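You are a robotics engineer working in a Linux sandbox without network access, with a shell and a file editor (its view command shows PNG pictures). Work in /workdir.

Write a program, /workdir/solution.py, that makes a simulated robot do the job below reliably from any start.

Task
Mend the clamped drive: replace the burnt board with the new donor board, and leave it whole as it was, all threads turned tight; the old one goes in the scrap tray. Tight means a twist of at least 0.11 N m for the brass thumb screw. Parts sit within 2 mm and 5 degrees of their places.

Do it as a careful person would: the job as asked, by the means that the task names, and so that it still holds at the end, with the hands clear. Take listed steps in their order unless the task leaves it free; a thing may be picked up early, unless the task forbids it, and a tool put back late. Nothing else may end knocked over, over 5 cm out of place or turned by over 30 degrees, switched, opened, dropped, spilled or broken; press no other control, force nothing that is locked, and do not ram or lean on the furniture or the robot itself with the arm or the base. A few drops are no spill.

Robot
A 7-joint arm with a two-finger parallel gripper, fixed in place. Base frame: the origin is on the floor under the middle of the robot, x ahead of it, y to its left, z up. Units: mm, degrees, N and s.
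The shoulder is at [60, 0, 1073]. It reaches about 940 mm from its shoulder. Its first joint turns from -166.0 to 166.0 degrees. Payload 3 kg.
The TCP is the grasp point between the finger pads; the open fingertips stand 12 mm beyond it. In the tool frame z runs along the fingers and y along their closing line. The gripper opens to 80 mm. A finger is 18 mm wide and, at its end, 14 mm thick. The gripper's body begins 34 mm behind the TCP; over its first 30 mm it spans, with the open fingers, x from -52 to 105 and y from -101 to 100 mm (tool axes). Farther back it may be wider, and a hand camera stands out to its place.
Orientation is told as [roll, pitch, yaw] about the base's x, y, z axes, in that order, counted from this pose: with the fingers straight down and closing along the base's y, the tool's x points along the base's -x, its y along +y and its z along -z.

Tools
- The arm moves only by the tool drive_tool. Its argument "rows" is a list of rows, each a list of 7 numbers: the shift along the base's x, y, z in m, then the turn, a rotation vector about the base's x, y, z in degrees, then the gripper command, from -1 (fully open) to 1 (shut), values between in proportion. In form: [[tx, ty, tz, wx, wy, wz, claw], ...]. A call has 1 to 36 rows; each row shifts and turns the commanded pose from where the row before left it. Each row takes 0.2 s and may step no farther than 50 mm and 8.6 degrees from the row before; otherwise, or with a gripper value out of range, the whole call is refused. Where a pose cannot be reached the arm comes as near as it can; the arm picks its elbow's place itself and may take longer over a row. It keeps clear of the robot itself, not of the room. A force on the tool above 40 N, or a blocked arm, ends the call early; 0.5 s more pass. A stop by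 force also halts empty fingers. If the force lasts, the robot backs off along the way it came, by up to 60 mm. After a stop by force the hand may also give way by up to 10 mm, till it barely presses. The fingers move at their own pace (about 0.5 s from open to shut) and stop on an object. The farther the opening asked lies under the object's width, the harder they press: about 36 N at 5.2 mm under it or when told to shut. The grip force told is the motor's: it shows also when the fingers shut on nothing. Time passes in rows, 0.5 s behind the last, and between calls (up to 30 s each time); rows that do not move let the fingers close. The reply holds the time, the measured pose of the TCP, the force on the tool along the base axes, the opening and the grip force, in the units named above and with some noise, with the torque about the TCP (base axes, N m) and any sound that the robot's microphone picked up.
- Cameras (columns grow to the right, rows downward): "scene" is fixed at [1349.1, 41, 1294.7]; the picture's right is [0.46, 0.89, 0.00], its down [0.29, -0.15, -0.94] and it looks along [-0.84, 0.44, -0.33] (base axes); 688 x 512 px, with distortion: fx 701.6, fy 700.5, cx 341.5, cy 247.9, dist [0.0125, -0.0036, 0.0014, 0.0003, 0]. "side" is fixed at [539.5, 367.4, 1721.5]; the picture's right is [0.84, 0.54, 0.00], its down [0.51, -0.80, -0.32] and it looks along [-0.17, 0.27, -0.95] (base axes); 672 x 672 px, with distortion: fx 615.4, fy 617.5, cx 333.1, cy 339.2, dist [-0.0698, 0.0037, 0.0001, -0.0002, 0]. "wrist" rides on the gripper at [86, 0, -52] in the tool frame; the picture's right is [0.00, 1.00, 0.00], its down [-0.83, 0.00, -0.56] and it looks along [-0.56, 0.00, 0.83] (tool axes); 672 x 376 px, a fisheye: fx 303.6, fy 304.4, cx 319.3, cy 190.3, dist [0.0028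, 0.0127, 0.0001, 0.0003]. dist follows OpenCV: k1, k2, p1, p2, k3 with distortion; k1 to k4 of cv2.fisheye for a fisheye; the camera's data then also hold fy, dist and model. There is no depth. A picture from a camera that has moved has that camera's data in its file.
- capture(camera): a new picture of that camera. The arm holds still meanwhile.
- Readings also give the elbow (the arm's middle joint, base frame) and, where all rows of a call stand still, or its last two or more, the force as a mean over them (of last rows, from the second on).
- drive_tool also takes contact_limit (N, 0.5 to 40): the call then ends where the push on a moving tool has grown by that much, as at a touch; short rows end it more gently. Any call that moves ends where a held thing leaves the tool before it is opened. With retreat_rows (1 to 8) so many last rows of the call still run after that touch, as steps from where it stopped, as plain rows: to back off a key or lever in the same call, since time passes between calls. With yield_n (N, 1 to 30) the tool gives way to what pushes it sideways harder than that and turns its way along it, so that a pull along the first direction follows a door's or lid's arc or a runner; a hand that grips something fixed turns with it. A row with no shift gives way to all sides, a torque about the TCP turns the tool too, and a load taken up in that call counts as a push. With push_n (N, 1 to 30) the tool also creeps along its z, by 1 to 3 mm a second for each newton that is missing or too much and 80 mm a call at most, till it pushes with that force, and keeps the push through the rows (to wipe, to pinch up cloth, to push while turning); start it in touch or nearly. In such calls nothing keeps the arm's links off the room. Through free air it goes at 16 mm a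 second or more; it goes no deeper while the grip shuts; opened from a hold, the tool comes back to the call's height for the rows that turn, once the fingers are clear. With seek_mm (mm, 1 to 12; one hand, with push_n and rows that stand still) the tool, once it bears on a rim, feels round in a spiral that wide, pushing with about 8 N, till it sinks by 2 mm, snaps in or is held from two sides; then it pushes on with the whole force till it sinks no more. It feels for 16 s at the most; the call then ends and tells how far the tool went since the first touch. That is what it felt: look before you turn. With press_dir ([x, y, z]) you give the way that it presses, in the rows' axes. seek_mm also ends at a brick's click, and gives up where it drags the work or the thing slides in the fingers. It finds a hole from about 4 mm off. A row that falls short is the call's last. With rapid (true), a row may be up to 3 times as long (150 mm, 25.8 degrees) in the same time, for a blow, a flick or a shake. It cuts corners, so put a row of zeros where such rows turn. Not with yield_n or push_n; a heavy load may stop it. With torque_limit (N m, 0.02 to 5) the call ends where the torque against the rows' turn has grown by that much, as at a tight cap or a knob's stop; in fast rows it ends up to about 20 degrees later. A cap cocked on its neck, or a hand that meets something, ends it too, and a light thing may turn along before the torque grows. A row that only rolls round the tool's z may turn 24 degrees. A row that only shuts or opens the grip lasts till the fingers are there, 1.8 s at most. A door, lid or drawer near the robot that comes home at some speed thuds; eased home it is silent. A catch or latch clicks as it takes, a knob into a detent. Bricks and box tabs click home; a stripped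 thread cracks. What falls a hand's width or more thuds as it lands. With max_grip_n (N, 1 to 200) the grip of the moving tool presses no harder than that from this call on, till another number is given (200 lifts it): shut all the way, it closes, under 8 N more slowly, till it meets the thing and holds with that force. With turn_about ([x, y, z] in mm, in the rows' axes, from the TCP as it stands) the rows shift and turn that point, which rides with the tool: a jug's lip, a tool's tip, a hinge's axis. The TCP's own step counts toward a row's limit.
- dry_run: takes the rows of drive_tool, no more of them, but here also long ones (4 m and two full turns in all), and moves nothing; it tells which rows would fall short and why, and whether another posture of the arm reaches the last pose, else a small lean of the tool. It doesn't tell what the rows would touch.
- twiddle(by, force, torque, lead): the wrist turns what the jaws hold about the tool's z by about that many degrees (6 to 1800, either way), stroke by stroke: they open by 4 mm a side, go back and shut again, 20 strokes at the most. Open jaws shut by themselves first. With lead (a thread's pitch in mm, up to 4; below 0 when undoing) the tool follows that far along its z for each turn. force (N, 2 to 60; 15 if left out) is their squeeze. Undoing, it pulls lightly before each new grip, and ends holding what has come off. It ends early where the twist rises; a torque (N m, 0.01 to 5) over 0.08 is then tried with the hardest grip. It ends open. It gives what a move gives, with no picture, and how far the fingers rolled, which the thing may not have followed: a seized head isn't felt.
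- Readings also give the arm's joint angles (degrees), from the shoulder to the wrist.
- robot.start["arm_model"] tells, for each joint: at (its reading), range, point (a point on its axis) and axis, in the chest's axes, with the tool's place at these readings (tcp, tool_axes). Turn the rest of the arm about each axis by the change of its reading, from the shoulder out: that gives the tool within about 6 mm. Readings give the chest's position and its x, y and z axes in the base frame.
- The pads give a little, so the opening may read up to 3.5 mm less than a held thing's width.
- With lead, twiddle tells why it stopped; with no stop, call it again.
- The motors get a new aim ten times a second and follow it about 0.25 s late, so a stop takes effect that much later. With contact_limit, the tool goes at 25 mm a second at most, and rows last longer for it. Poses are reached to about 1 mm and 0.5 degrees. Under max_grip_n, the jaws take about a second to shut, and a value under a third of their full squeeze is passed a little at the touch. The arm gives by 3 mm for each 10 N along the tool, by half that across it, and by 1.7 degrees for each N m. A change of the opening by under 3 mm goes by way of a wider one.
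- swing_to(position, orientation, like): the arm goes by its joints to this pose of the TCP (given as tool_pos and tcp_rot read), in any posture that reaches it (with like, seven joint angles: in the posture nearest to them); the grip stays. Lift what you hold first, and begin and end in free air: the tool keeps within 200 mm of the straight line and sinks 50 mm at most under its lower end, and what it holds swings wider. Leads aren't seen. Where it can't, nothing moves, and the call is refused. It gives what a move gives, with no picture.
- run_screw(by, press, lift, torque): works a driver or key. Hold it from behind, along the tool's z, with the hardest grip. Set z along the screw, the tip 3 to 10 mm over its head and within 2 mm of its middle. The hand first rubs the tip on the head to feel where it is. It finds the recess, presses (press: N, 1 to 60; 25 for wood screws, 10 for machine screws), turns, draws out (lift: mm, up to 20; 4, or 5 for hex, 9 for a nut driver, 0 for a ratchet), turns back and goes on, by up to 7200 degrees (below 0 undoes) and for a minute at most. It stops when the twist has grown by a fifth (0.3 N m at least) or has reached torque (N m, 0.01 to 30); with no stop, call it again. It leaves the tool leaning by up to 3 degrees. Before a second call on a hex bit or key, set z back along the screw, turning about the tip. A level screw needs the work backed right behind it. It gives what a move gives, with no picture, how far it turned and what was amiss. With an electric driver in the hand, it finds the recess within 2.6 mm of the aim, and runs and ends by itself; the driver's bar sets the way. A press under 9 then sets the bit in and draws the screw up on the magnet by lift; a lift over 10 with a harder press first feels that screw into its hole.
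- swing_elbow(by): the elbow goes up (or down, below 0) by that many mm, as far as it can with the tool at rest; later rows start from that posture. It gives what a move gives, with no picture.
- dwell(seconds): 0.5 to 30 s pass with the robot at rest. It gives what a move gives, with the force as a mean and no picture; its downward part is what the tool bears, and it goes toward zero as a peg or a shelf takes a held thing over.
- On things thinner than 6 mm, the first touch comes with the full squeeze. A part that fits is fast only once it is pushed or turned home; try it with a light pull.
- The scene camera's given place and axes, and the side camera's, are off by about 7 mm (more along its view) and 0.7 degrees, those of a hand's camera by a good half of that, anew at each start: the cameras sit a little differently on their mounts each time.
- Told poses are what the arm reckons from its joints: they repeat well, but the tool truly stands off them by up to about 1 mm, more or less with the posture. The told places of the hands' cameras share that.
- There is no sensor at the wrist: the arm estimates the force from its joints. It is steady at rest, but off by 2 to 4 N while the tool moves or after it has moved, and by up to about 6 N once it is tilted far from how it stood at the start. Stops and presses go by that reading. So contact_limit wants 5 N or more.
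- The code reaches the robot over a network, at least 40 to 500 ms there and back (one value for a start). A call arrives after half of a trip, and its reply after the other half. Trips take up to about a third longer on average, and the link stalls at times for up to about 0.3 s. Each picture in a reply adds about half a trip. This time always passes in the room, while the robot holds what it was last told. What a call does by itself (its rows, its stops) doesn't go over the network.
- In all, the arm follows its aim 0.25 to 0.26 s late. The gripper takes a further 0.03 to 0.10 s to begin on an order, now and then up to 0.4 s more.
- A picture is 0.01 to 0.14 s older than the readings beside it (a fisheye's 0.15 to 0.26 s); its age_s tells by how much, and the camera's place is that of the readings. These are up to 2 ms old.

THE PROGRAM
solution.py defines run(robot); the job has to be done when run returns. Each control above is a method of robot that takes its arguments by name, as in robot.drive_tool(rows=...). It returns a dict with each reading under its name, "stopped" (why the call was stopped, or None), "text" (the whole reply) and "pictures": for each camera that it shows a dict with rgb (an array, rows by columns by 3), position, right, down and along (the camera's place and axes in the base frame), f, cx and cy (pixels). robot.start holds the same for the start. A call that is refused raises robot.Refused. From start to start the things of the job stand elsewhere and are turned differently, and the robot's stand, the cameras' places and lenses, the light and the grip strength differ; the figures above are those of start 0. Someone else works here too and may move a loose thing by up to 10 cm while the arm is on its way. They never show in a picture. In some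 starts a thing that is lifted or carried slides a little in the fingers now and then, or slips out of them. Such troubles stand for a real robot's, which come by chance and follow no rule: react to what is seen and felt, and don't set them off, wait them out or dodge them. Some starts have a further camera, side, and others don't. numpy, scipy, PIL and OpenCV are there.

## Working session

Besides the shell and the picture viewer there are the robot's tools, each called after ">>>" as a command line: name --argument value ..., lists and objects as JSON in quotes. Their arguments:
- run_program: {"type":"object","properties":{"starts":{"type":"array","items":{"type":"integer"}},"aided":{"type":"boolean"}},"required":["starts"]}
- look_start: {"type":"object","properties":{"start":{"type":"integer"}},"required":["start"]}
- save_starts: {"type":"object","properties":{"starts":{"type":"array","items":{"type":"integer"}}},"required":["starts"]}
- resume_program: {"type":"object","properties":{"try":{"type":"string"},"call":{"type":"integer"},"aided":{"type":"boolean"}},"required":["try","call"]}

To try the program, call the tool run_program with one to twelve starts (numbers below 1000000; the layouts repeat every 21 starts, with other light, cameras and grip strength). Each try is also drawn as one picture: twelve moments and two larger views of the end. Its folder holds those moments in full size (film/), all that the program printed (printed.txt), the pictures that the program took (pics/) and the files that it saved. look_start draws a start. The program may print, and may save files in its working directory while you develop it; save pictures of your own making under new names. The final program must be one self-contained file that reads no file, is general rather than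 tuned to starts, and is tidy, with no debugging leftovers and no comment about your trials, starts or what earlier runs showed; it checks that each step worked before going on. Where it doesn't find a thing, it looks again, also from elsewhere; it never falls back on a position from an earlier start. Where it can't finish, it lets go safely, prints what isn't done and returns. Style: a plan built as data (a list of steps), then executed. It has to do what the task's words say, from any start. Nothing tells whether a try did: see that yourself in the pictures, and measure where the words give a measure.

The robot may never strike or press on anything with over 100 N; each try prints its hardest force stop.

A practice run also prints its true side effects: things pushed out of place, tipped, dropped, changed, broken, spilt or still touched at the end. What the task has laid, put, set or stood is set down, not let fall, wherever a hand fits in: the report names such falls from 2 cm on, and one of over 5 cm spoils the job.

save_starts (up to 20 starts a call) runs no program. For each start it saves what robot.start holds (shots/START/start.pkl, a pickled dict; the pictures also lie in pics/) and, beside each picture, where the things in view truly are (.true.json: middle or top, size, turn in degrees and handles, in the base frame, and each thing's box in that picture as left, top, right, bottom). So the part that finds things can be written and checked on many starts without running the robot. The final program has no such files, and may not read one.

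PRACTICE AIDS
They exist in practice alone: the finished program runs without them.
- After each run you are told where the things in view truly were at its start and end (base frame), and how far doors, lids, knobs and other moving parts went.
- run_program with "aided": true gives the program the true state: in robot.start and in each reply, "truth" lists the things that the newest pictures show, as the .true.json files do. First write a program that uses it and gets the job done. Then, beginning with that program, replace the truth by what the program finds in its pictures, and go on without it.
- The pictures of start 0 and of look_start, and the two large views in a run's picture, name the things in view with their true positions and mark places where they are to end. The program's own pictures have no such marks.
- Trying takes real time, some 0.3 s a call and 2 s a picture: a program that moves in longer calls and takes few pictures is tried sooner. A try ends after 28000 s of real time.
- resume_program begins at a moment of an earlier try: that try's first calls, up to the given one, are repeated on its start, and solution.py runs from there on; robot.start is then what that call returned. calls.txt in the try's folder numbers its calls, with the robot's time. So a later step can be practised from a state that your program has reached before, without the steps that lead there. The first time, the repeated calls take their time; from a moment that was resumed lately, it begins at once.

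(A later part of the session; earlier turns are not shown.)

View /tmp/z.png

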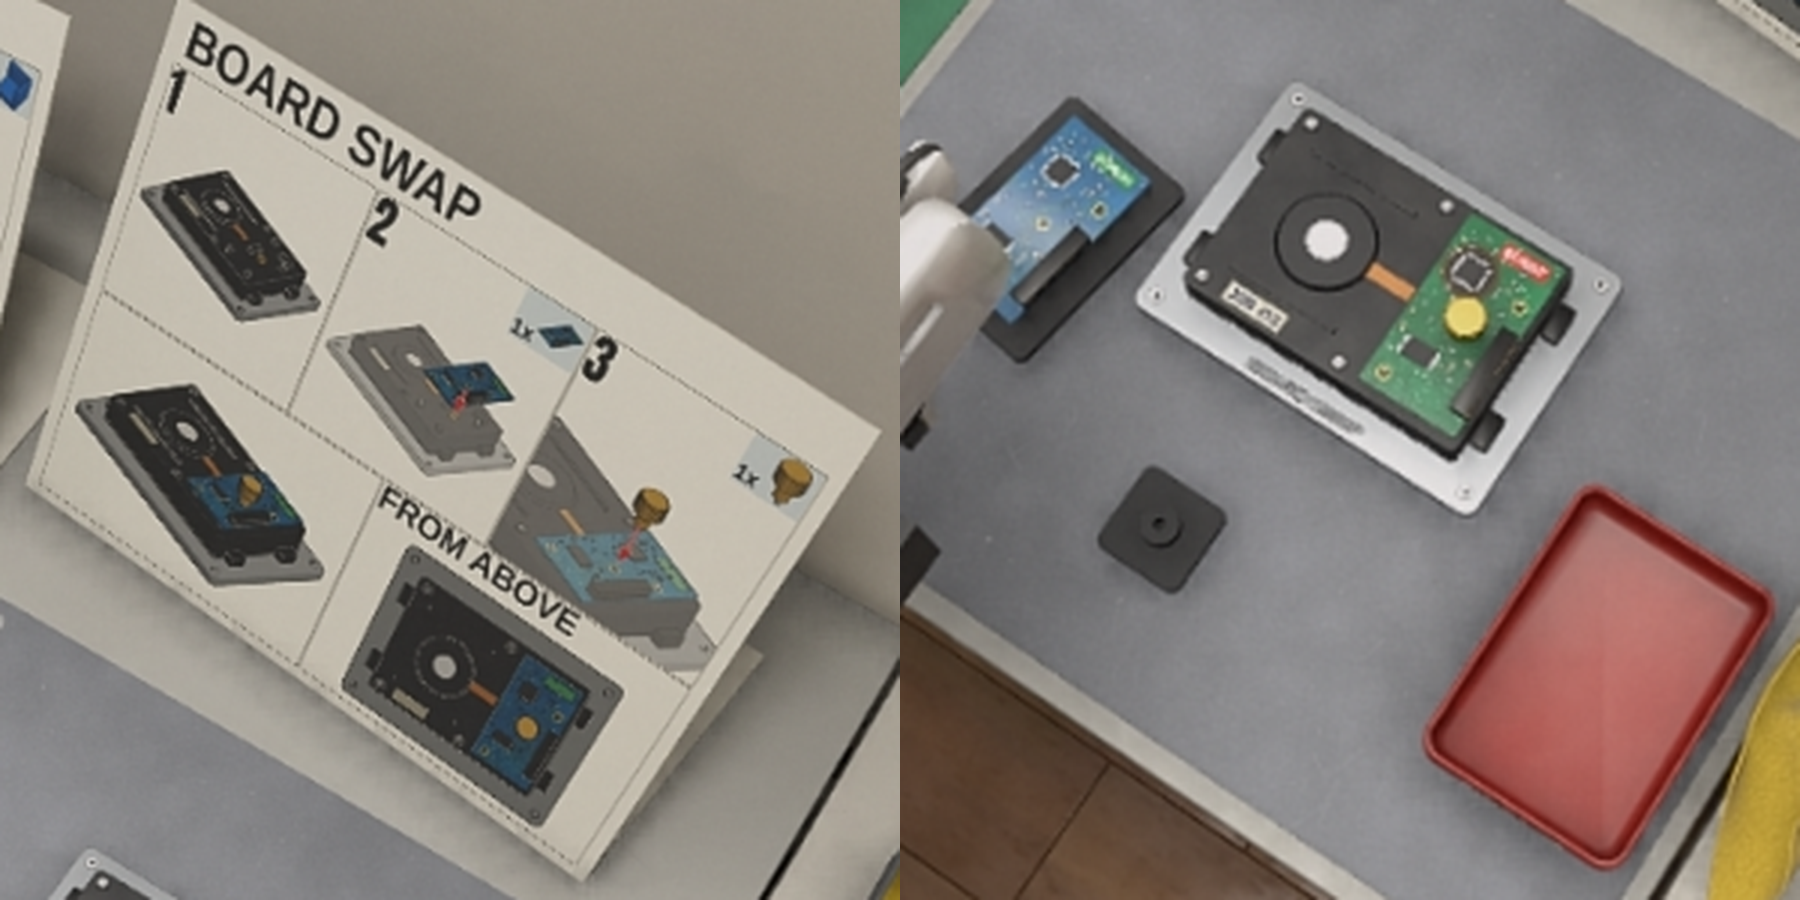

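```bash
mkdir -p /workdir/dev; cd /workdir/dev; cat > lib.py <<'E'
import numpy as np, cv2, pickle, time
from scipy.spatial.transform import Rotation as Rot
R0=np.diag([-1.,1.,-1.])
def rot_of(rpy): return Rot.from_euler('xyz',rpy,degrees=True).as_matrix()@R0
def claw(gap): return float(np.clip(1-gap/40.,-1,1))
class Arm:
    def __init__(s,robot,grip=-1.):
        s.r=robot; s.last=robot.start; s.g=grip; s.n=0; s.log=[]
    @property
    def p(s): return np.array(s.last['tool_pos'],float)
    @property
    def R(s): return rot_of(s.last['tcp_rot'])
    def show(s,tag):
        l=s.last
        print(tag,'t',l['clock'],l['tool_pos'],l['tcp_rot'],'F',l['force'],'M',l['moment'],'gap',l['finger_gap'],l['grasp_force'],'stop',l['stopped'],'pics',list(l.get('pictures',{})))
    def call(s,name,**k):
        s.last=getattr(s.r,name)(**k); return s.last
    def go(s,p=None,rpy=None,grip=None,step=40,turn=8,hold=0,**k):
        if grip is not None: s.g=grip
        d=np.zeros(3) if p is None else np.array(p,float)-s.p
        w=np.zeros(3) if rpy is None else Rot.from_matrix(rot_of(rpy)@s.R.T).as_rotvec(degrees=True)
        n=int(max(1,np.ceil(np.linalg.norm(d)/step),np.ceil(np.linalg.norm(w)/turn)))
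        rows=[[*(d/n/1000),*(w/n),s.g]]*n+[[0,0,0,0,0,0,s.g]]*hold
        rows=[[float(x) for x in r] for r in rows]
        for i in range(0,len(rows),36):
            s.call('drive_tool',rows=rows[i:i+36],**k)
            if s.last['stopped']: break
        return s.last
    def snap(s,tag,cam='wrist'):
        s.call('capture',camera=cam)
        l=s.last
        pickle.dump({k:v for k,v in l.items()},open(f'snap_{tag}.pkl','wb'))
        return l['pictures'][cam]
def truth(rep):
    return {t['name']:t for t in rep['truth'] if 'centre' in t}
E
cat > e1.py <<'E'
def run(robot):
    a=Arm(robot)
    print(type(robot.start['truth']), str(robot.start['truth'])[:300])
    S=np.array([397,633,807.]); D=np.array([203,577,775.])
    a.go([330,520,1000],[0,0,90]); a.show('a'); print(a.last['text'])
    a.snap('over'); print(a.last['text'])
    a.go([S[0],S[1]+30,880],[0,0,90]); a.show('b'); a.snap('d90')
    a.go([S[0],S[1],830],[0,0,90]); a.show('b'); a.snap('d90low')
    a.go([S[0],S[1],830],[0,0,0]); a.show('b'); a.snap('d0low')
    a.go([S[0]+30,S[1],860],[0,0,0]); a.show('b'); a.snap('d0')
    a.go([S[0],S[1],860],[0,0,90]); a.show('b');
    a.go([S[0],S[1],860],[0,0,170]); a.show('b'); a.snap('d170'); print(a.last['text'])
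    a.go([D[0],D[1]+30,860],[0,0,90]); a.show('b'); a.snap('don')
    a.go([D[0],D[1]+30,810],[0,0,82]); a.show('b'); a.snap('donlow')
    a.go([D[0],D[1]+30,860],[0,0,0]); a.show('b'); a.snap('don0')
    a.go([330,520,860],[0,0,90]); a.go([330,500,800],[0,0,90]); a.show('b'); a.snap('rest')
    a.go([330,500,900],[0,0,90])
    a.go([527,540,900],[0,0,90]); a.show('b'); a.snap('tray')
E
cat lib.py e1.py > ../solution.py
```

```text
(no output)
```

>>> run_program --starts '[0]' --aided true

```text
start 0: the program crashed; ended at 4 s after 2 calls; force stops 0; side effects: none; picture: runs/002_start0/film.png
truly, at the start (base frame, mm): donor board middle [203.0, 577.0, 770.0], turned -8.0 degrees; brass thumb screw middle [397.0, 633.0, 795.0], turned 0.0 degrees; burnt board middle [395.0, 635.0, 790.0], turned 0.0 degrees; scrap tray top [527.0, 540.0, 756.0], turned 0.0 degrees; screw rest middle [330.0, 490.0, 759.0], turned 0.0 degrees; board rest middle [203.0, 577.0, 759.0], turned -8.0 degrees; scrap tray middle [527.0, 540.0, 763.0], turned 0.0 degrees
truly, at the end (base frame, mm): donor board middle [203.0, 577.0, 770.0], turned -8.0 degrees; brass thumb screw middle [397.0, 633.0, 795.0], turned 0.0 degrees; burnt board middle [395.0, 635.0, 790.0], turned 0.0 degrees; scrap tray top [527.0, 540.0, 756.0], turned 0.0 degrees; screw rest middle [330.0, 490.0, 759.0], turned 0.0 degrees; board rest middle [203.0, 577.0, 759.0], turned -8.0 degrees; scrap tray middle [527.0, 540.0, 763.0], turned 0.0 degrees; ribbed case lid middle [5.0, 635.0, 758.0], turned 12.0 degrees; yellow cloth middle [683.0, 564.0, 768.0], its own corners [[765.0, 545.0, 757.0], [706.0, 509.0, 751.0], [618.0, 481.0, 757.0], [687.0, 695.0, 751.0]], 35% lying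 open
<class 'list'> [{'name': 'donor board', 'centre': [203.0, 577.0, 770.0], 'size': [50.0, 92.0, 9.0], 'yaw': -8.0, 'tilt': 0, 'foot_top_z': [766.0, 775.0]}, {'name': 'brass thumb screw', 'centre': [397.0, 633.0, 795.0], 'size': [18.0, 18.0, 24.0], 'yaw': 0.0, 'tilt': 0, 'foot_top_z': [783.0, 807.0]}, {'name': 'burnt
a t 3.1 [329.7, 520.2, 1000.4] [-0.1, -0.1, 90.1] F [-0.9, 1.0, -0.4] M [-0.03, -0.18, -0.13] gap 80.0 0.2 stop None pics []
clock: 3.1
tool_pos: [329.7, 520.2, 1000.4]
tcp_rot: [-0.1, -0.1, 90.1]
force: [-0.9, 1.0, -0.4]
moment: [-0.03, -0.18, -0.13]
finger_gap: 80.0
grasp_force: 0.2
joint angles: [59.0, 10.6, 3.7, 115.7, -0.9, 53.6, -26.9]
elbow: [127.1, 122.1, 1368.0]
joints allow a turn about the tool's z of: [150.0, -180.0]
chest position: [0.0, 0.0, 1073.0]
chest axes: [[1.0, 0.0, 0.0001], [0.0, 1.0, 0.0], [-0.0001, 0.0, 1.0]]
taken
Traceback (most recent call last):
  File "solution.py", line 42, in run
    a.go([S[0],S[1]+30,880],[0,0,90]); a.show('b'); a.snap('d90')
    ~~~~^^^^^^^^^^^^^^^^^^^^^^^^^^^^^
  File "solution.py", line 20, in go
    d=np.zeros(3) if p is None else np.array(p,float)-s.p
                                                      ^^^
  File "solution.py", line 10, in p
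    def p(s): return np.array(s.last['tool_pos'],float)
                              ~~~~~~^^^^^^^^^^^^
KeyError: 'tool_pos'
```

```bash
cd /workdir/dev; python3 - <<'E'
s=open('lib.py').read()
s=s.replace("""        s.call('capture',camera=cam)
        l=s.last
        pickle.dump({k:v for k,v in l.items()},open(f'snap_{tag}.pkl','wb'))""","""        l=s.r.capture(camera=cam)
        pickle.dump({**s.last,**l},open(f'snap_{tag}.pkl','wb'))""")
open('lib.py','w').write(s)
E
cat lib.py e1.py > ../solution.py; ls -R ../runs; python3 -c "
import pickle;d=pickle.load(open('/workdir/runs/002_start0/snap_over.pkl','rb'));print({k:v for k,v in d.items() if k not in('pictures','truth')})"
```

```text
../runs:
002_start0

../runs/002_start0:
calls.txt
film
film.png
pics
printed.txt
snap_over.pkl
solution.py

../runs/002_start0/film:
00_0s.png
01_0s.png
02_0s.png
03_0s.png
04_0s.png
05_0s.png
06_4s.png
07_4s.png
08_4s.png
09_4s.png
10_4s.png
11_4s.png

../runs/002_start0/pics:
000_scene.json
000_scene.png
000_side.json
000_side.png
000_wrist.json
000_wrist.png
002_wrist.json
002_wrist.png
{'stopped': None, 'text': 'taken', 'taken': ''}
```

>>> run_program --starts '[0]' --aided true

```text
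start 0: the program ran to its end; ended at 36 s after 25 calls; force stops 0; side effects: none; picture: runs/003_start0/film.png
truly, at the start (base frame, mm): donor board middle [203.0, 577.0, 770.0], turned -8.0 degrees; brass thumb screw middle [397.0, 633.0, 795.0], turned 0.0 degrees; burnt board middle [395.0, 635.0, 790.0], turned 0.0 degrees; scrap tray top [527.0, 540.0, 756.0], turned 0.0 degrees; screw rest middle [330.0, 490.0, 759.0], turned 0.0 degrees; board rest middle [203.0, 577.0, 759.0], turned -8.0 degrees; scrap tray middle [527.0, 540.0, 763.0], turned 0.0 degrees
truly, at the end (base frame, mm): donor board middle [203.0, 577.0, 770.0], turned -8.0 degrees; brass thumb screw middle [397.0, 633.0, 795.0], turned 0.0 degrees; burnt board middle [395.0, 635.0, 790.0], turned 0.0 degrees; scrap tray top [527.0, 540.0, 756.0], turned 0.0 degrees; scrap tray middle [527.0, 540.0, 763.0], turned 0.0 degrees; yellow cloth middle [683.0, 564.0, 768.0], its own corners [[765.0, 545.0, 757.0], [706.0, 509.0, 751.0], [618.0, 481.0, 757.0], [687.0, 695.0, 751.0]], 35% lying open; screw rest middle [330.0, 490.0, 759.0], turned 0.0 degrees; board rest middle [203.0, 577.0, 759.0], turned -8.0 degrees; orange cloth middle [926.0, 571.0, 767.0], its own corners [[851.0, 595.0, 758.0], [907.0, 629.0, 751.0], [995.0, 658.0, 753.0], [944.0, 450.0, 752.0]], 34% lying open; cleaning caddy middle [834.0, 830.0, 764.0], turned 0.0 degrees
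 [-0.5, 1.4, -0.5]
moment: [-0.09, -0.13, -0.12]
finger_gap: 80.0
grasp_force: 0.2
joint angles: [59.0, 10.7, 3.7, 115.6, -1.0, 53.6, -26.9]
elbow: [127.1, 123.1, 1368.0]
joints allow a turn about the tool's z of: [150.0, -180.0]
chest position: [0.2, 0.1, 1073.0]
chest axes: [[1.0, 0.0, -0.0001], [0.0, 1.0, -0.0001], [0.0001, 0.0001, 1.0]]
clock: 3.1
tool_pos: [330.0, 520.5, 999.9]
tcp_rot: [-0.1, 0.0, 90.1]
force: [-0.5, 1.4, -0.5]
moment: [-0.09, -0.13, -0.12]
finger_gap: 80.0
grasp_force: 0.2
joint angles: [59.0, 10.7, 3.7, 115.6, -1.0, 53.6, -26.9]
elbow: [127.1, 123.1, 1368.0]
joints allow a turn about the tool's z of: [150.0, -180.0]
chest position: [0.2, 0.1, 1073.0]
chest axes: [[1.0, 0.0, -0.0001], [0.0, 1.0, -0.0001], [0.0001, 0.0001, 1.0]]
b t 5.3 [396.3, 662.6, 880.4] [-0.1, 0.1, 90.0] F [-1.1, -0.3, -0.3] M [-0.07, -0.2, -0.1] gap 80.0 0.0 stop None pics []
b t 6.9 [396.5, 633.4, 830.6] [0.3, -0.2, 89.9] F [1.0, -1.7, -0.2] M [0.12, 0.11, 0.01] gap 80.0 0.3 stop None pics []
b t 10.5 [396.8, 632.9, 828.4] [-0.1, 0.0, -0.2] F [0.7, 0.1, 1.2] M [-0.02, -0.01, -0.08] gap 80.0 0.1 stop None pics []
b t 12.0 [427.1, 633.5, 859.6] [-0.1, 0.1, 0.0] F [-0.7, 0.7, -0.9] M [0.03, -0.14, -0.19] gap 80.0 0.1 stop None pics []
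b t 15.6 [397.2, 633.7, 860.4] [0.0, 0.1, 90.3] F [-1.0, 0.5, 0.9] M [-0.06, -0.23, -0.06] gap 80.0 0.1 stop None pics []
b t 18.4 [397.0, 632.8, 860.1] [0.1, -0.1, 170.3] F [1.1, 0.5, -0.9] M [-0.17, 0.13, -0.14] gap 80.0 0.0 stop None pics []
clock: 18.4
tool_pos: [397.0, 632.8, 860.1]
tcp_rot: [0.1, -0.1, 170.3]
force: [1.1, 0.5, -0.9]
moment: [-0.17, 0.13, -0.14]
finger_gap: 80.0
grasp_force: 0.0
joint angles: [49.6, 45.1, 15.6, 84.7, -13.8, 52.3, -100.9]
elbow: [224.0, 227.9, 1239.8]
joints allow a turn about the tool's z of: [250.0, -120.0]
chest position: [0.1, 0.0, 1073.0]
chest axes: [[1.0, 0.0, 0.0], [0.0, 1.0, 0.0], [0.0, 0.0, 1.0]]
b t 21.9 [203.9, 606.4, 859.9] [-0.2, -0.1, 89.5] F [0.6, -0.2, 0.7] M [0.12, 0.2, -0.27] gap 80.0 0.0 stop None pics []
b t 23.4 [203.3, 607.1, 810.5] [0.2, 0.1, 82.1] F [0.6, -1.2, 0.7] M [0.05, 0.09, 0.0] gap 80.0 0.1 stop None pics []
b t 26.8 [202.5, 607.5, 860.4] [0.0, 0.0, 0.1] F [-0.5, 1.8, 0.1] M [-0.23, -0.04, -0.26] gap 80.0 0.0 stop None pics []
b t 31.5 [329.8, 499.8, 799.9] [0.1, 0.0, 90.0] F [0.2, -1.3, -1.0] M [0.07, 0.11, -0.15] gap 80.0 0.0 stop None pics []
b t 35.3 [527.1, 540.6, 899.7] [0.0, 0.5, 90.1] F [0.0, -1.3, 0.4] M [0.19, 0.07, 0.25] gap 80.0 0.1 stop None pics []
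```

```bash
cd /workdir/dev; cat > mont.py <<'E'
import sys,pickle,cv2,numpy as np
def load(f):
    if f.endswith('.pkl'):
        d=pickle.load(open(f,'rb')); return list(d['pictures'].values())[0]['rgb'][:,:,::-1].copy()
    return cv2.imread(f)
def mont(files,out,cols=2,scale=1.4,crop=None):
    ims=[]
    for f in files:
        im=load(f) if isinstance(f,str) else f
        if crop: im=im[crop[1]:crop[3],crop[0]:crop[2]]
        im=cv2.resize(im,None,fx=scale,fy=scale,interpolation=cv2.INTER_CUBIC)
        if isinstance(f,str): cv2.putText(im,f.split('/')[-1],(5,16),0,0.5,(0,255,255),1)
        ims.append(im)
    h=max(i.shape[0] for i in ims);w=max(i.shape[1] for i in ims)
    rows=(len(ims)+cols-1)//cols
    W=np.zeros((rows*h,cols*w,3),np.uint8)
    for k,i in enumerate(ims): W[k//cols*h:k//cols*h+i.shape[0],k%cols*w:k%cols*w+i.shape[1]]=i
    cv2.imwrite(out,W)
if __name__=='__main__':
    mont(sys.argv[4:],sys.argv[1],int(sys.argv[2]),float(sys.argv[3]))
E
R=../runs/003_start0; python3 mont.py /tmp/m.png 2 1.4 $R/snap_{over,d90,d90low,d0low,d0,d170}.pkl;  python3 mont.py /tmp/m2.png 2 1.4 $R/snap_{don,donlow,don0,rest,tray}.pkl
```

```text
(no output)
```

View /tmp/m.png

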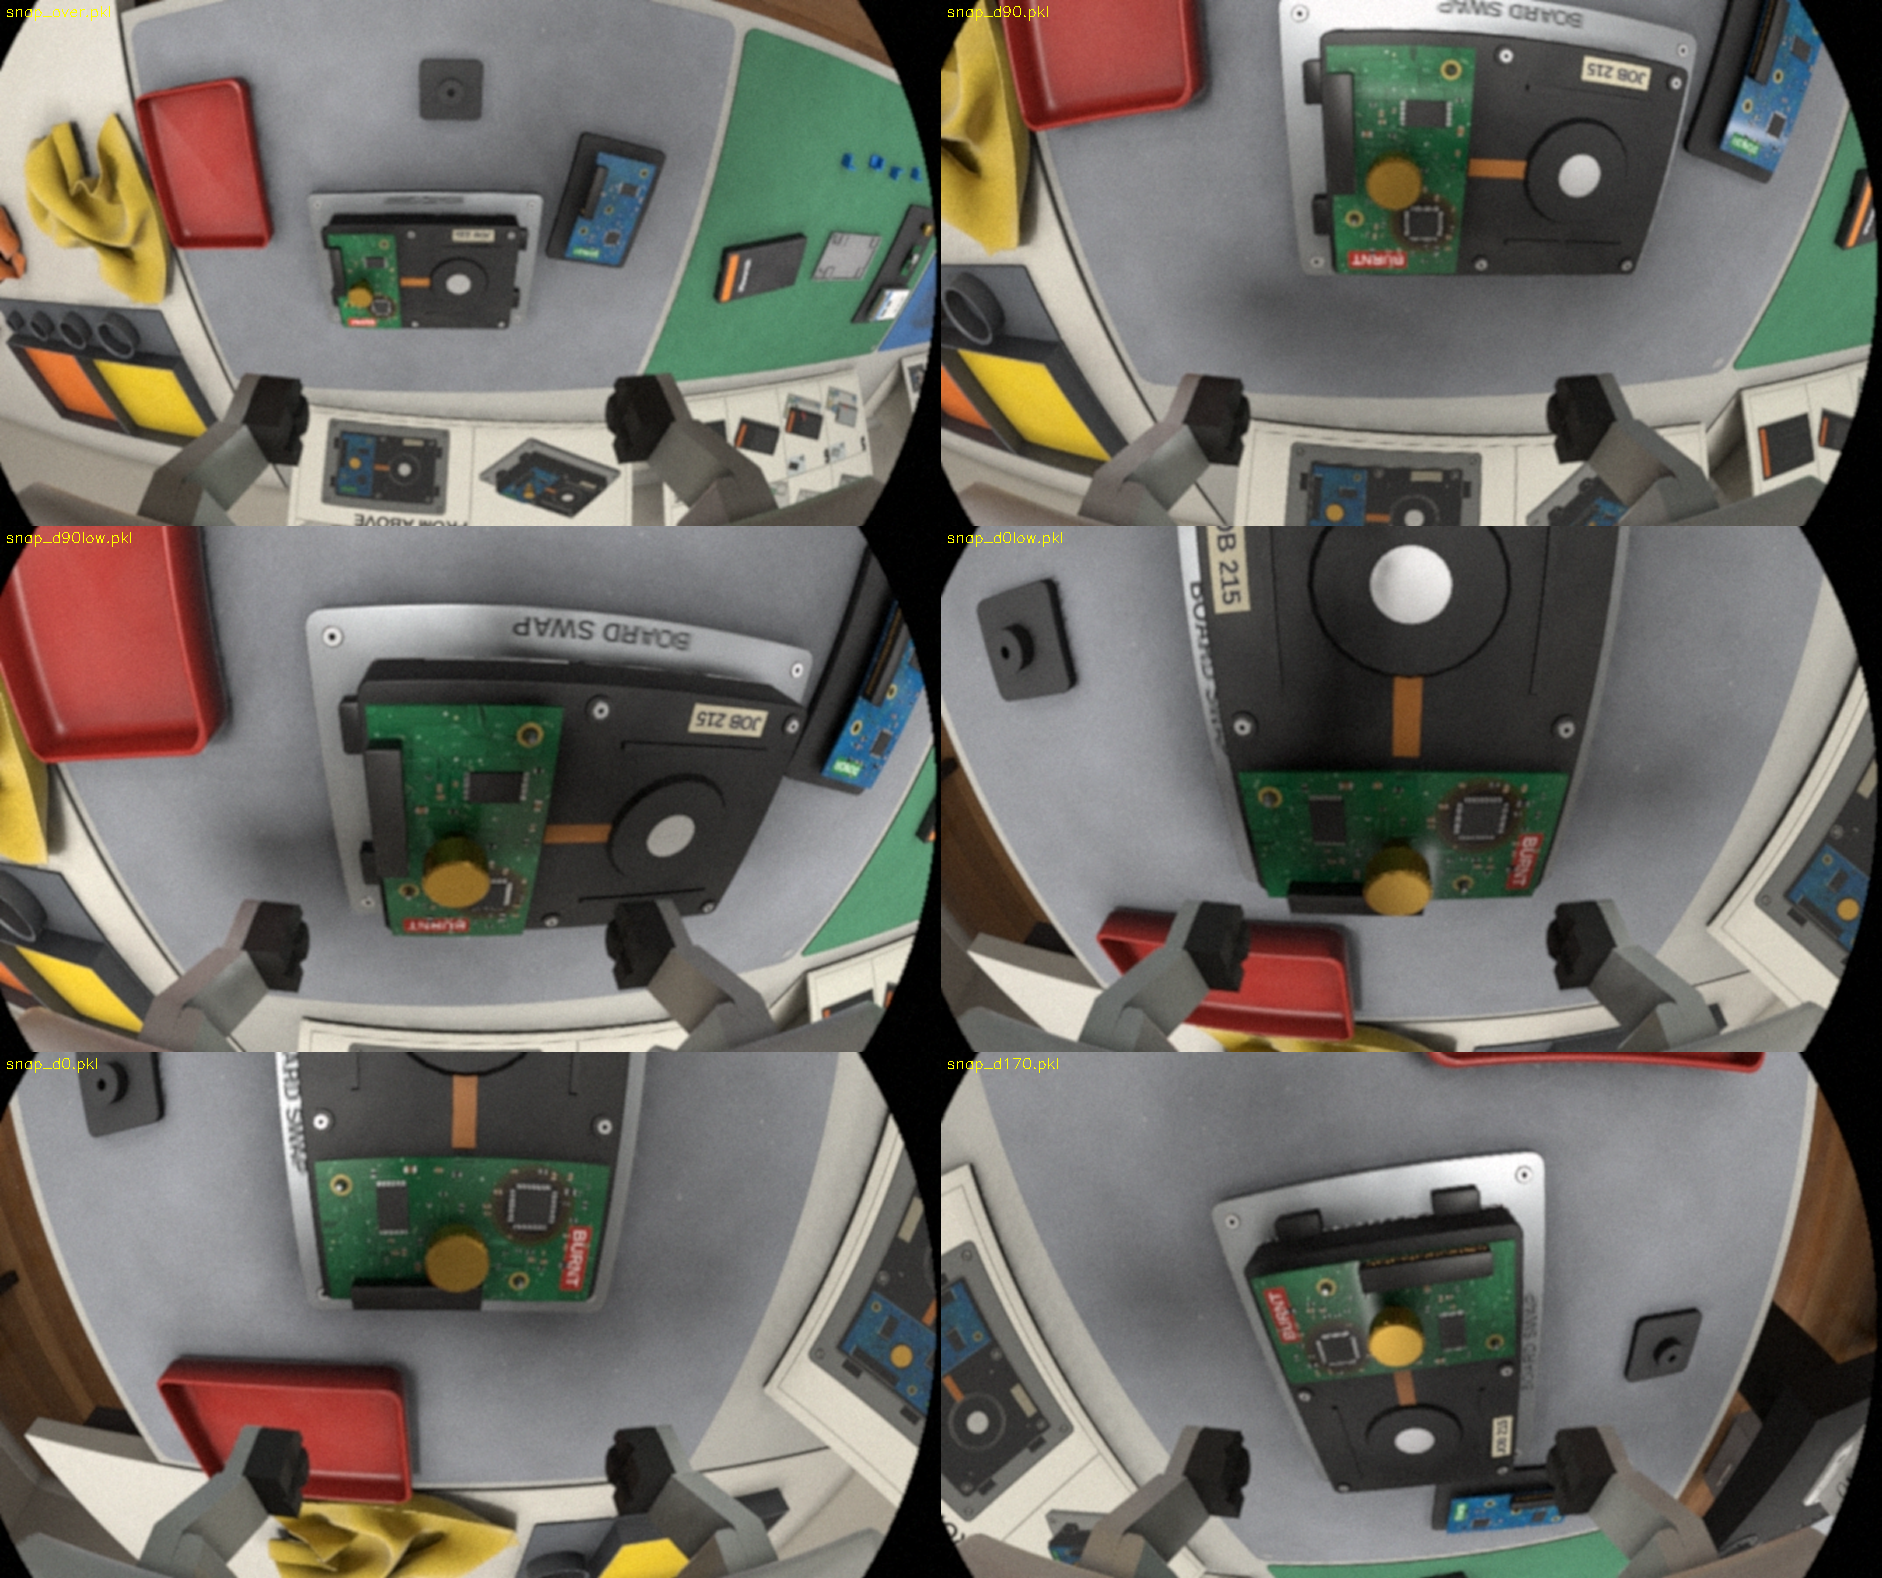

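View /tmp/m2.png

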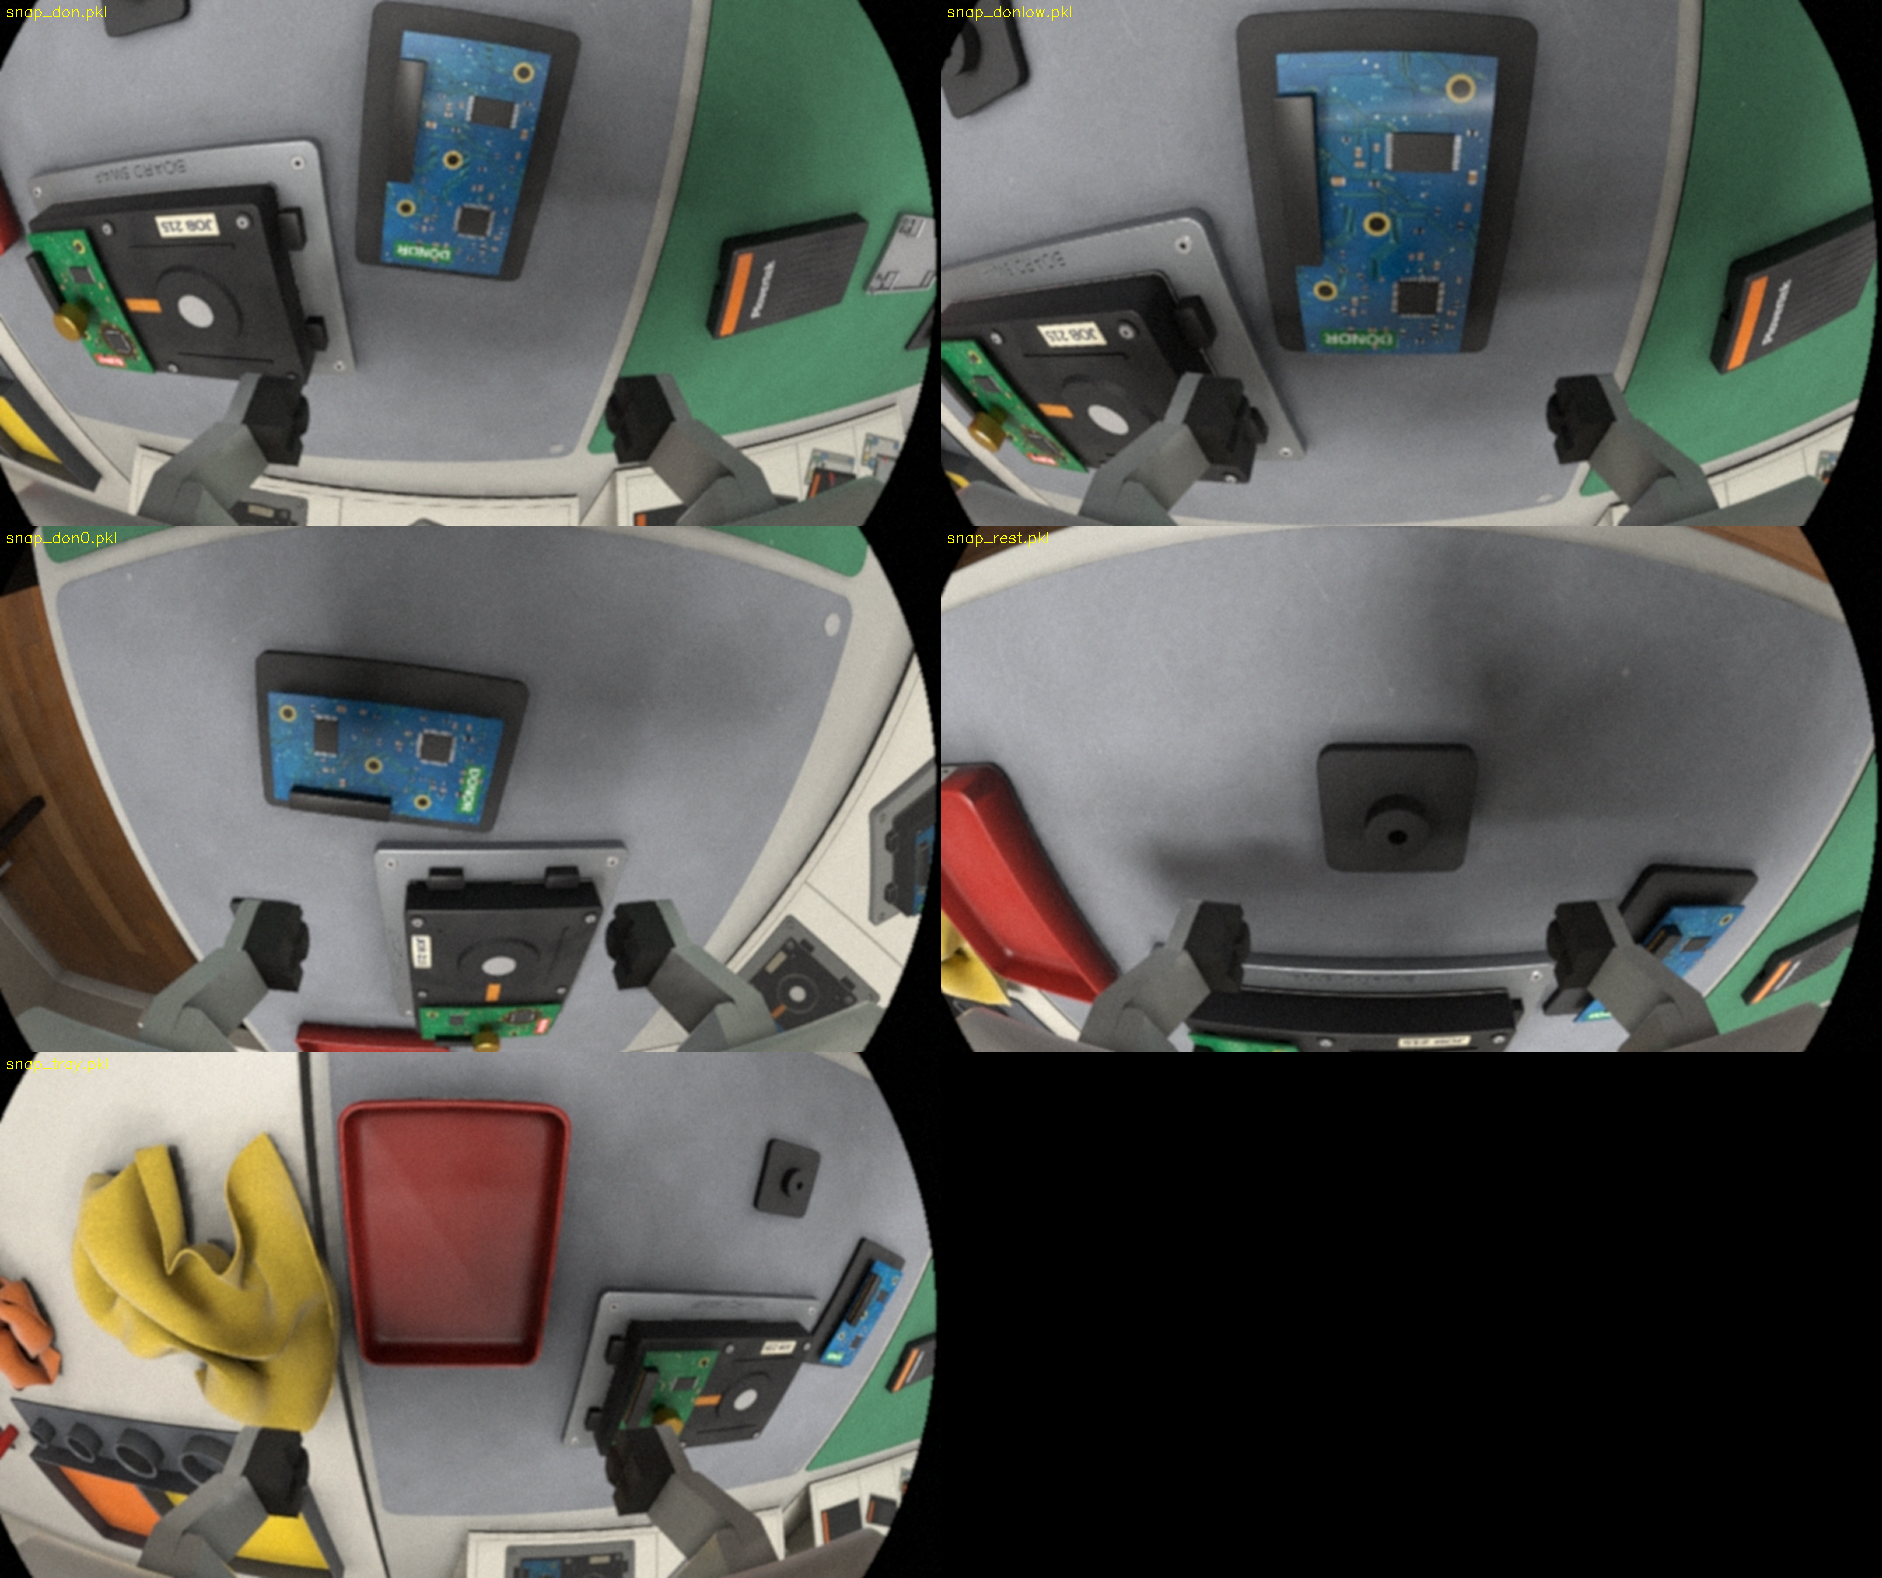

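```bash
cd /workdir/dev; cat > cam.py <<'E'
import numpy as np, cv2, pickle
class Cam:
    def __init__(s,pic):
        s.rgb=pic['rgb']; s.c=np.array(pic['position'],float)
        R=np.array([pic['right'],pic['down'],pic['along']],float).T
        u,_,v=np.linalg.svd(R); s.R=u@v
        s.f=np.array([pic['f'],pic.get('fy',pic['f'])]); s.c0=np.array([pic['cx'],pic['cy']]); s.k=np.array(pic['dist'],float); s.fish=pic['model']=='fisheye'
    def proj(s,P):
        q=(np.asarray(P,float)-s.c)@s.R
        r=np.hypot(q[...,0],q[...,1])+1e-12
        if s.fish:
            t=np.arctan2(r,q[...,2]); t2=t*t; k=s.k
            d=t*(1+t2*(k[0]+t2*(k[1]+t2*(k[2]+t2*k[3]))))
            return q[...,:2]*(d/r)[...,None]*s.f+s.c0
        x=q[...,0]/q[...,2];y=q[...,1]/q[...,2];r2=x*x+y*y;k1,k2,p1,p2,k3=s.k
        g=1+r2*(k1+r2*(k2+r2*k3))
        return np.stack([x*g+2*p1*x*y+p2*(r2+2*x*x),y*g+p1*(r2+2*y*y)+2*p2*x*y],-1)*s.f+s.c0
    def ray(s,uv):
        m=(np.asarray(uv,float)-s.c0)/s.f; d=np.linalg.norm(m,axis=-1)+1e-12; t=d.copy(); k=s.k
        for _ in range(10):
            t2=t*t; t=d/(1+t2*(k[0]+t2*(k[1]+t2*(k[2]+t2*k[3]))))
        return np.concatenate([m*(np.sin(t)/d)[...,None],np.cos(t)[...,None]],-1)@s.R.T
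    def hit(s,uv,z):
        r=s.ray(uv); return s.c+r*((z-s.c[2])/r[...,2])[...,None]
    def ortho(s,c,z,half,res,yaw=0):
        xs=np.arange(-half[0],half[0]+1e-6,res); ys=np.arange(half[1],-half[1]-1e-6,-res)
        X,Y=np.meshgrid(xs,ys); a=np.radians(yaw)
        P=np.stack([c[0]+X*np.cos(a)-Y*np.sin(a),c[1]+X*np.sin(a)+Y*np.cos(a),np.full_like(X,z)],-1)
        uv=s.proj(P).astype(np.float32)
        return cv2.remap(s.rgb,uv[...,0],uv[...,1],cv2.INTER_CUBIC)
def loadcam(f):
    d=pickle.load(open(f,'rb')); c=Cam(list(d['pictures'].values())[0]); c.rep=d; return c
def grid(im,half,res,step=10):
    im=np.ascontiguousarray(im[:,:,::-1])
    for x in range(-int(half[0])//step*step,int(half[0])+1,step):
        for y in range(-int(half[1])//step*step,int(half[1])+1,step):
            cv2.drawMarker(im,(int(round((x+half[0])/res)),int(round((half[1]-y)/res))),(255,0,255),cv2.MARKER_CROSS,7 if (x or y) else 17,1)
    return im
E
python3 - <<'E'
from cam import *; from mont import mont
R='../runs/003_start0/snap_'
ims=[]
for t in ('d90','d90low','d0','d170'):
    c=loadcam(R+t+'.pkl'); ims.append(grid(c.ortho((395,635),788,(40,60),1/6),(40,60),1/6))
for t in ('don','donlow','don0'):
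    c=loadcam(R+t+'.pkl'); ims.append(grid(c.ortho((203,577),768,(40,60),1/6,-8),(40,60),1/6))
c=loadcam(R+'rest.pkl'); ims.append(grid(c.ortho((330,490),766,(40,60),1/6),(40,60),1/6))
mont(ims,'/tmp/m.png',4,1)
E
```

```text
(no output)
```

View /tmp/m.png

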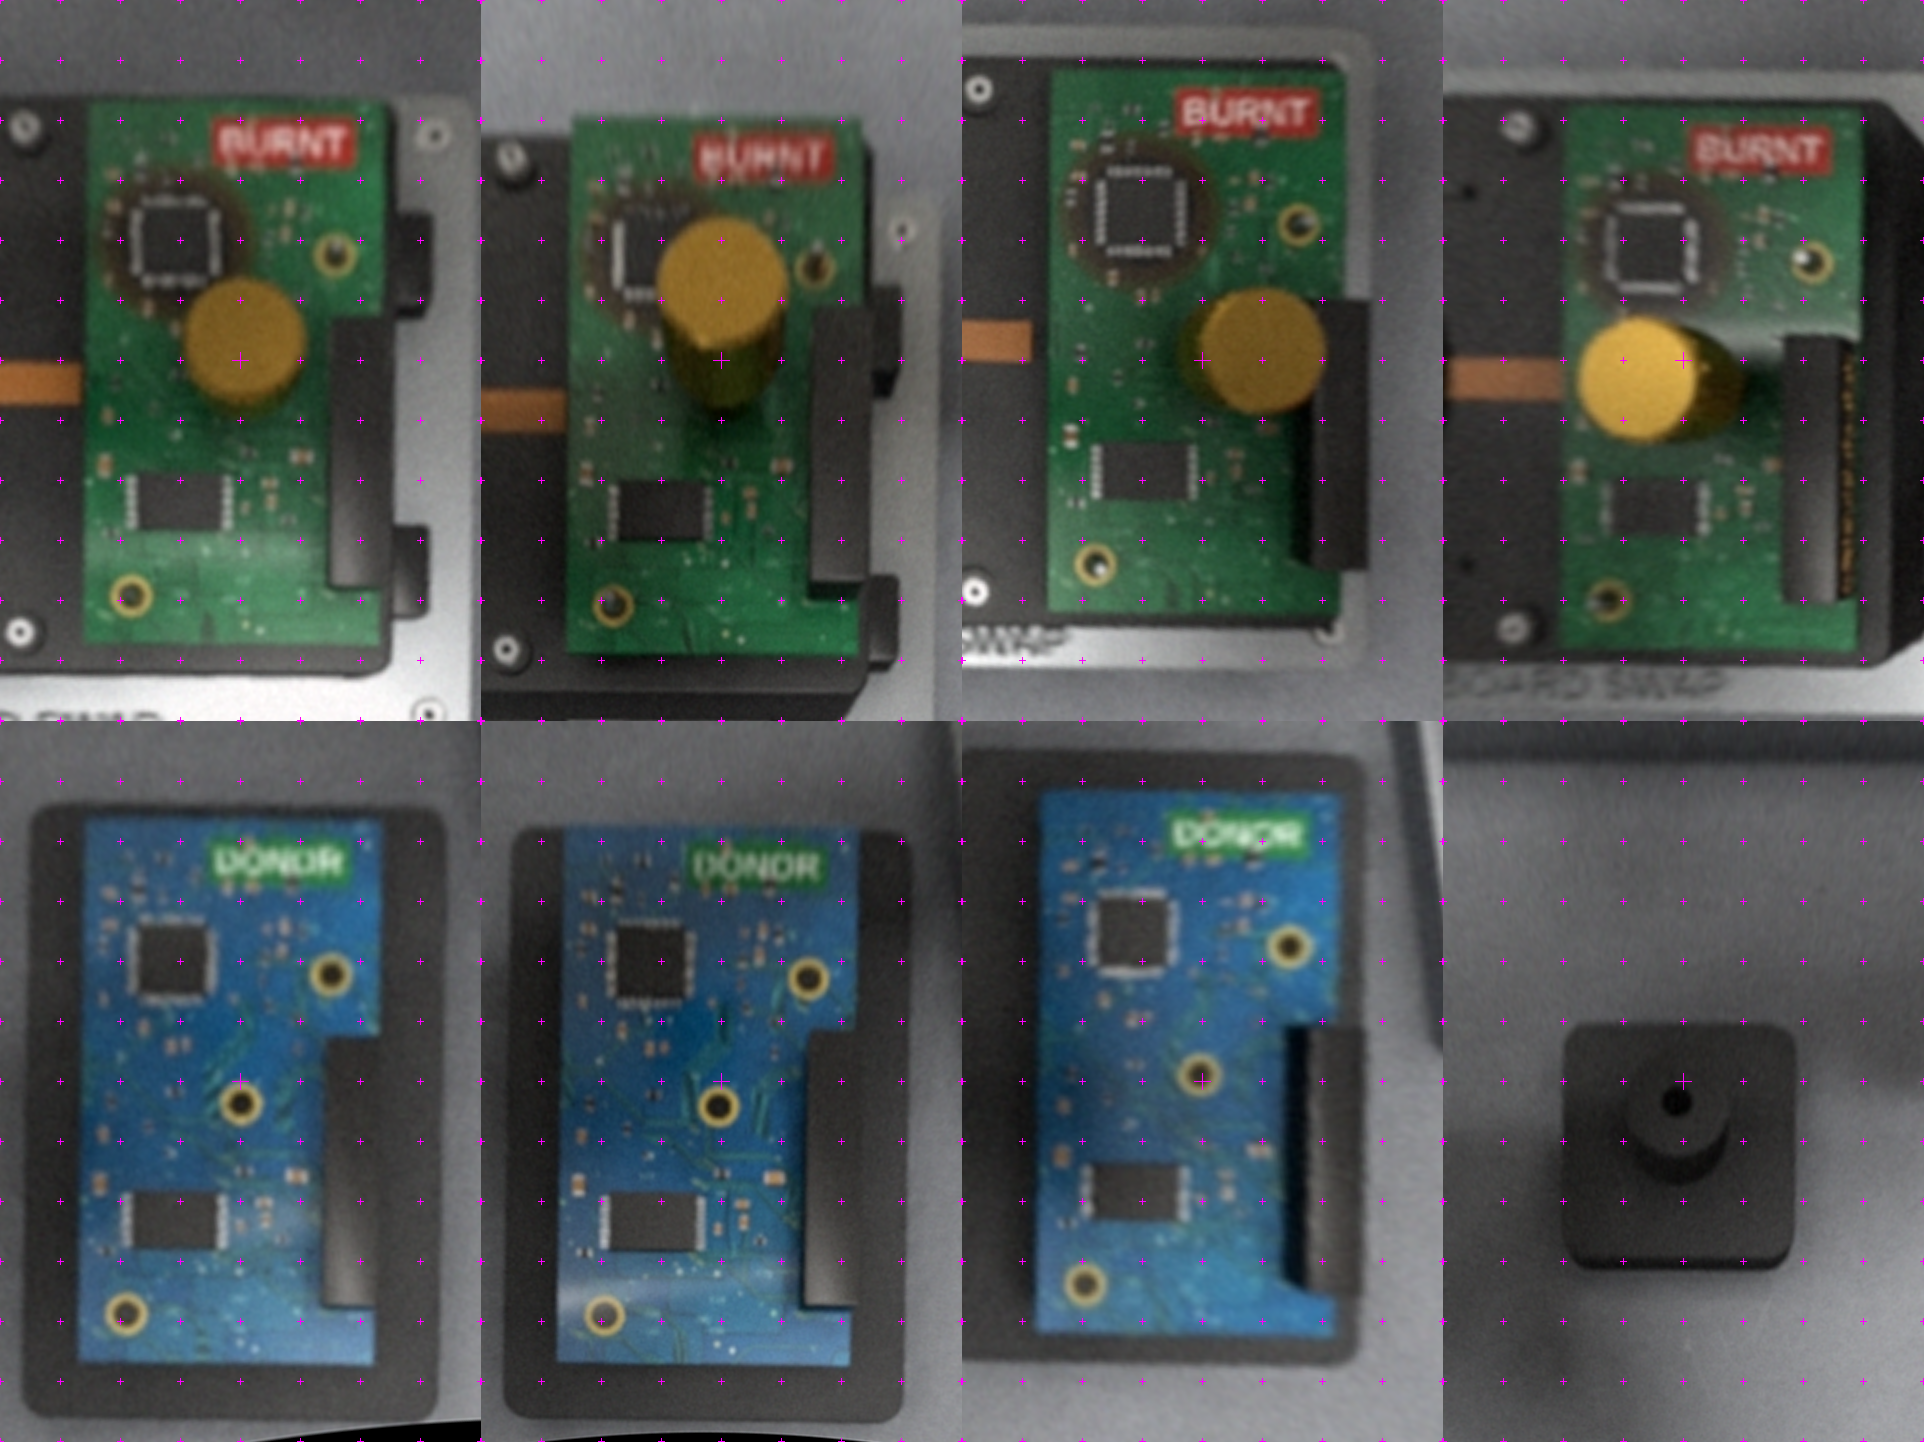

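```bash
cd /workdir/dev; cat > e2.py <<'E'
def tr(a,tag,names=('brass thumb screw',)):
    l=a.r.capture(camera='wrist'); pickle.dump({**a.last,**l},open(f'snap_{tag}.pkl','wb'))
    T=truth(l)
    for n in names: print('   ',tag,{k:v for k,v in T.get(n,{}).items() if k!='box'})
def run(robot):
    a=Arm(robot)
    S=np.array([397,633,807.])
    a.go([S[0],S[1],860],[0,0,90],grip=claw(34)); a.show('a')
    a.go([S[0],S[1],820],[0,0,90],hold=2); a.show('a')
    a.go([S[0],S[1],808.5],[0,0,90],hold=2,step=5); a.show('a'); tr(a,'pre')
    for i in range(6):
        a.call('twiddle',by=-360,lead=-0.7,force=20); print(a.last['text']); print([k for k in a.last]); tr(a,f'tw{i}')
        if a.last['finger_gap']<19: break
E
cat lib.py e2.py > ../solution.py
```

```text
(no output)
```

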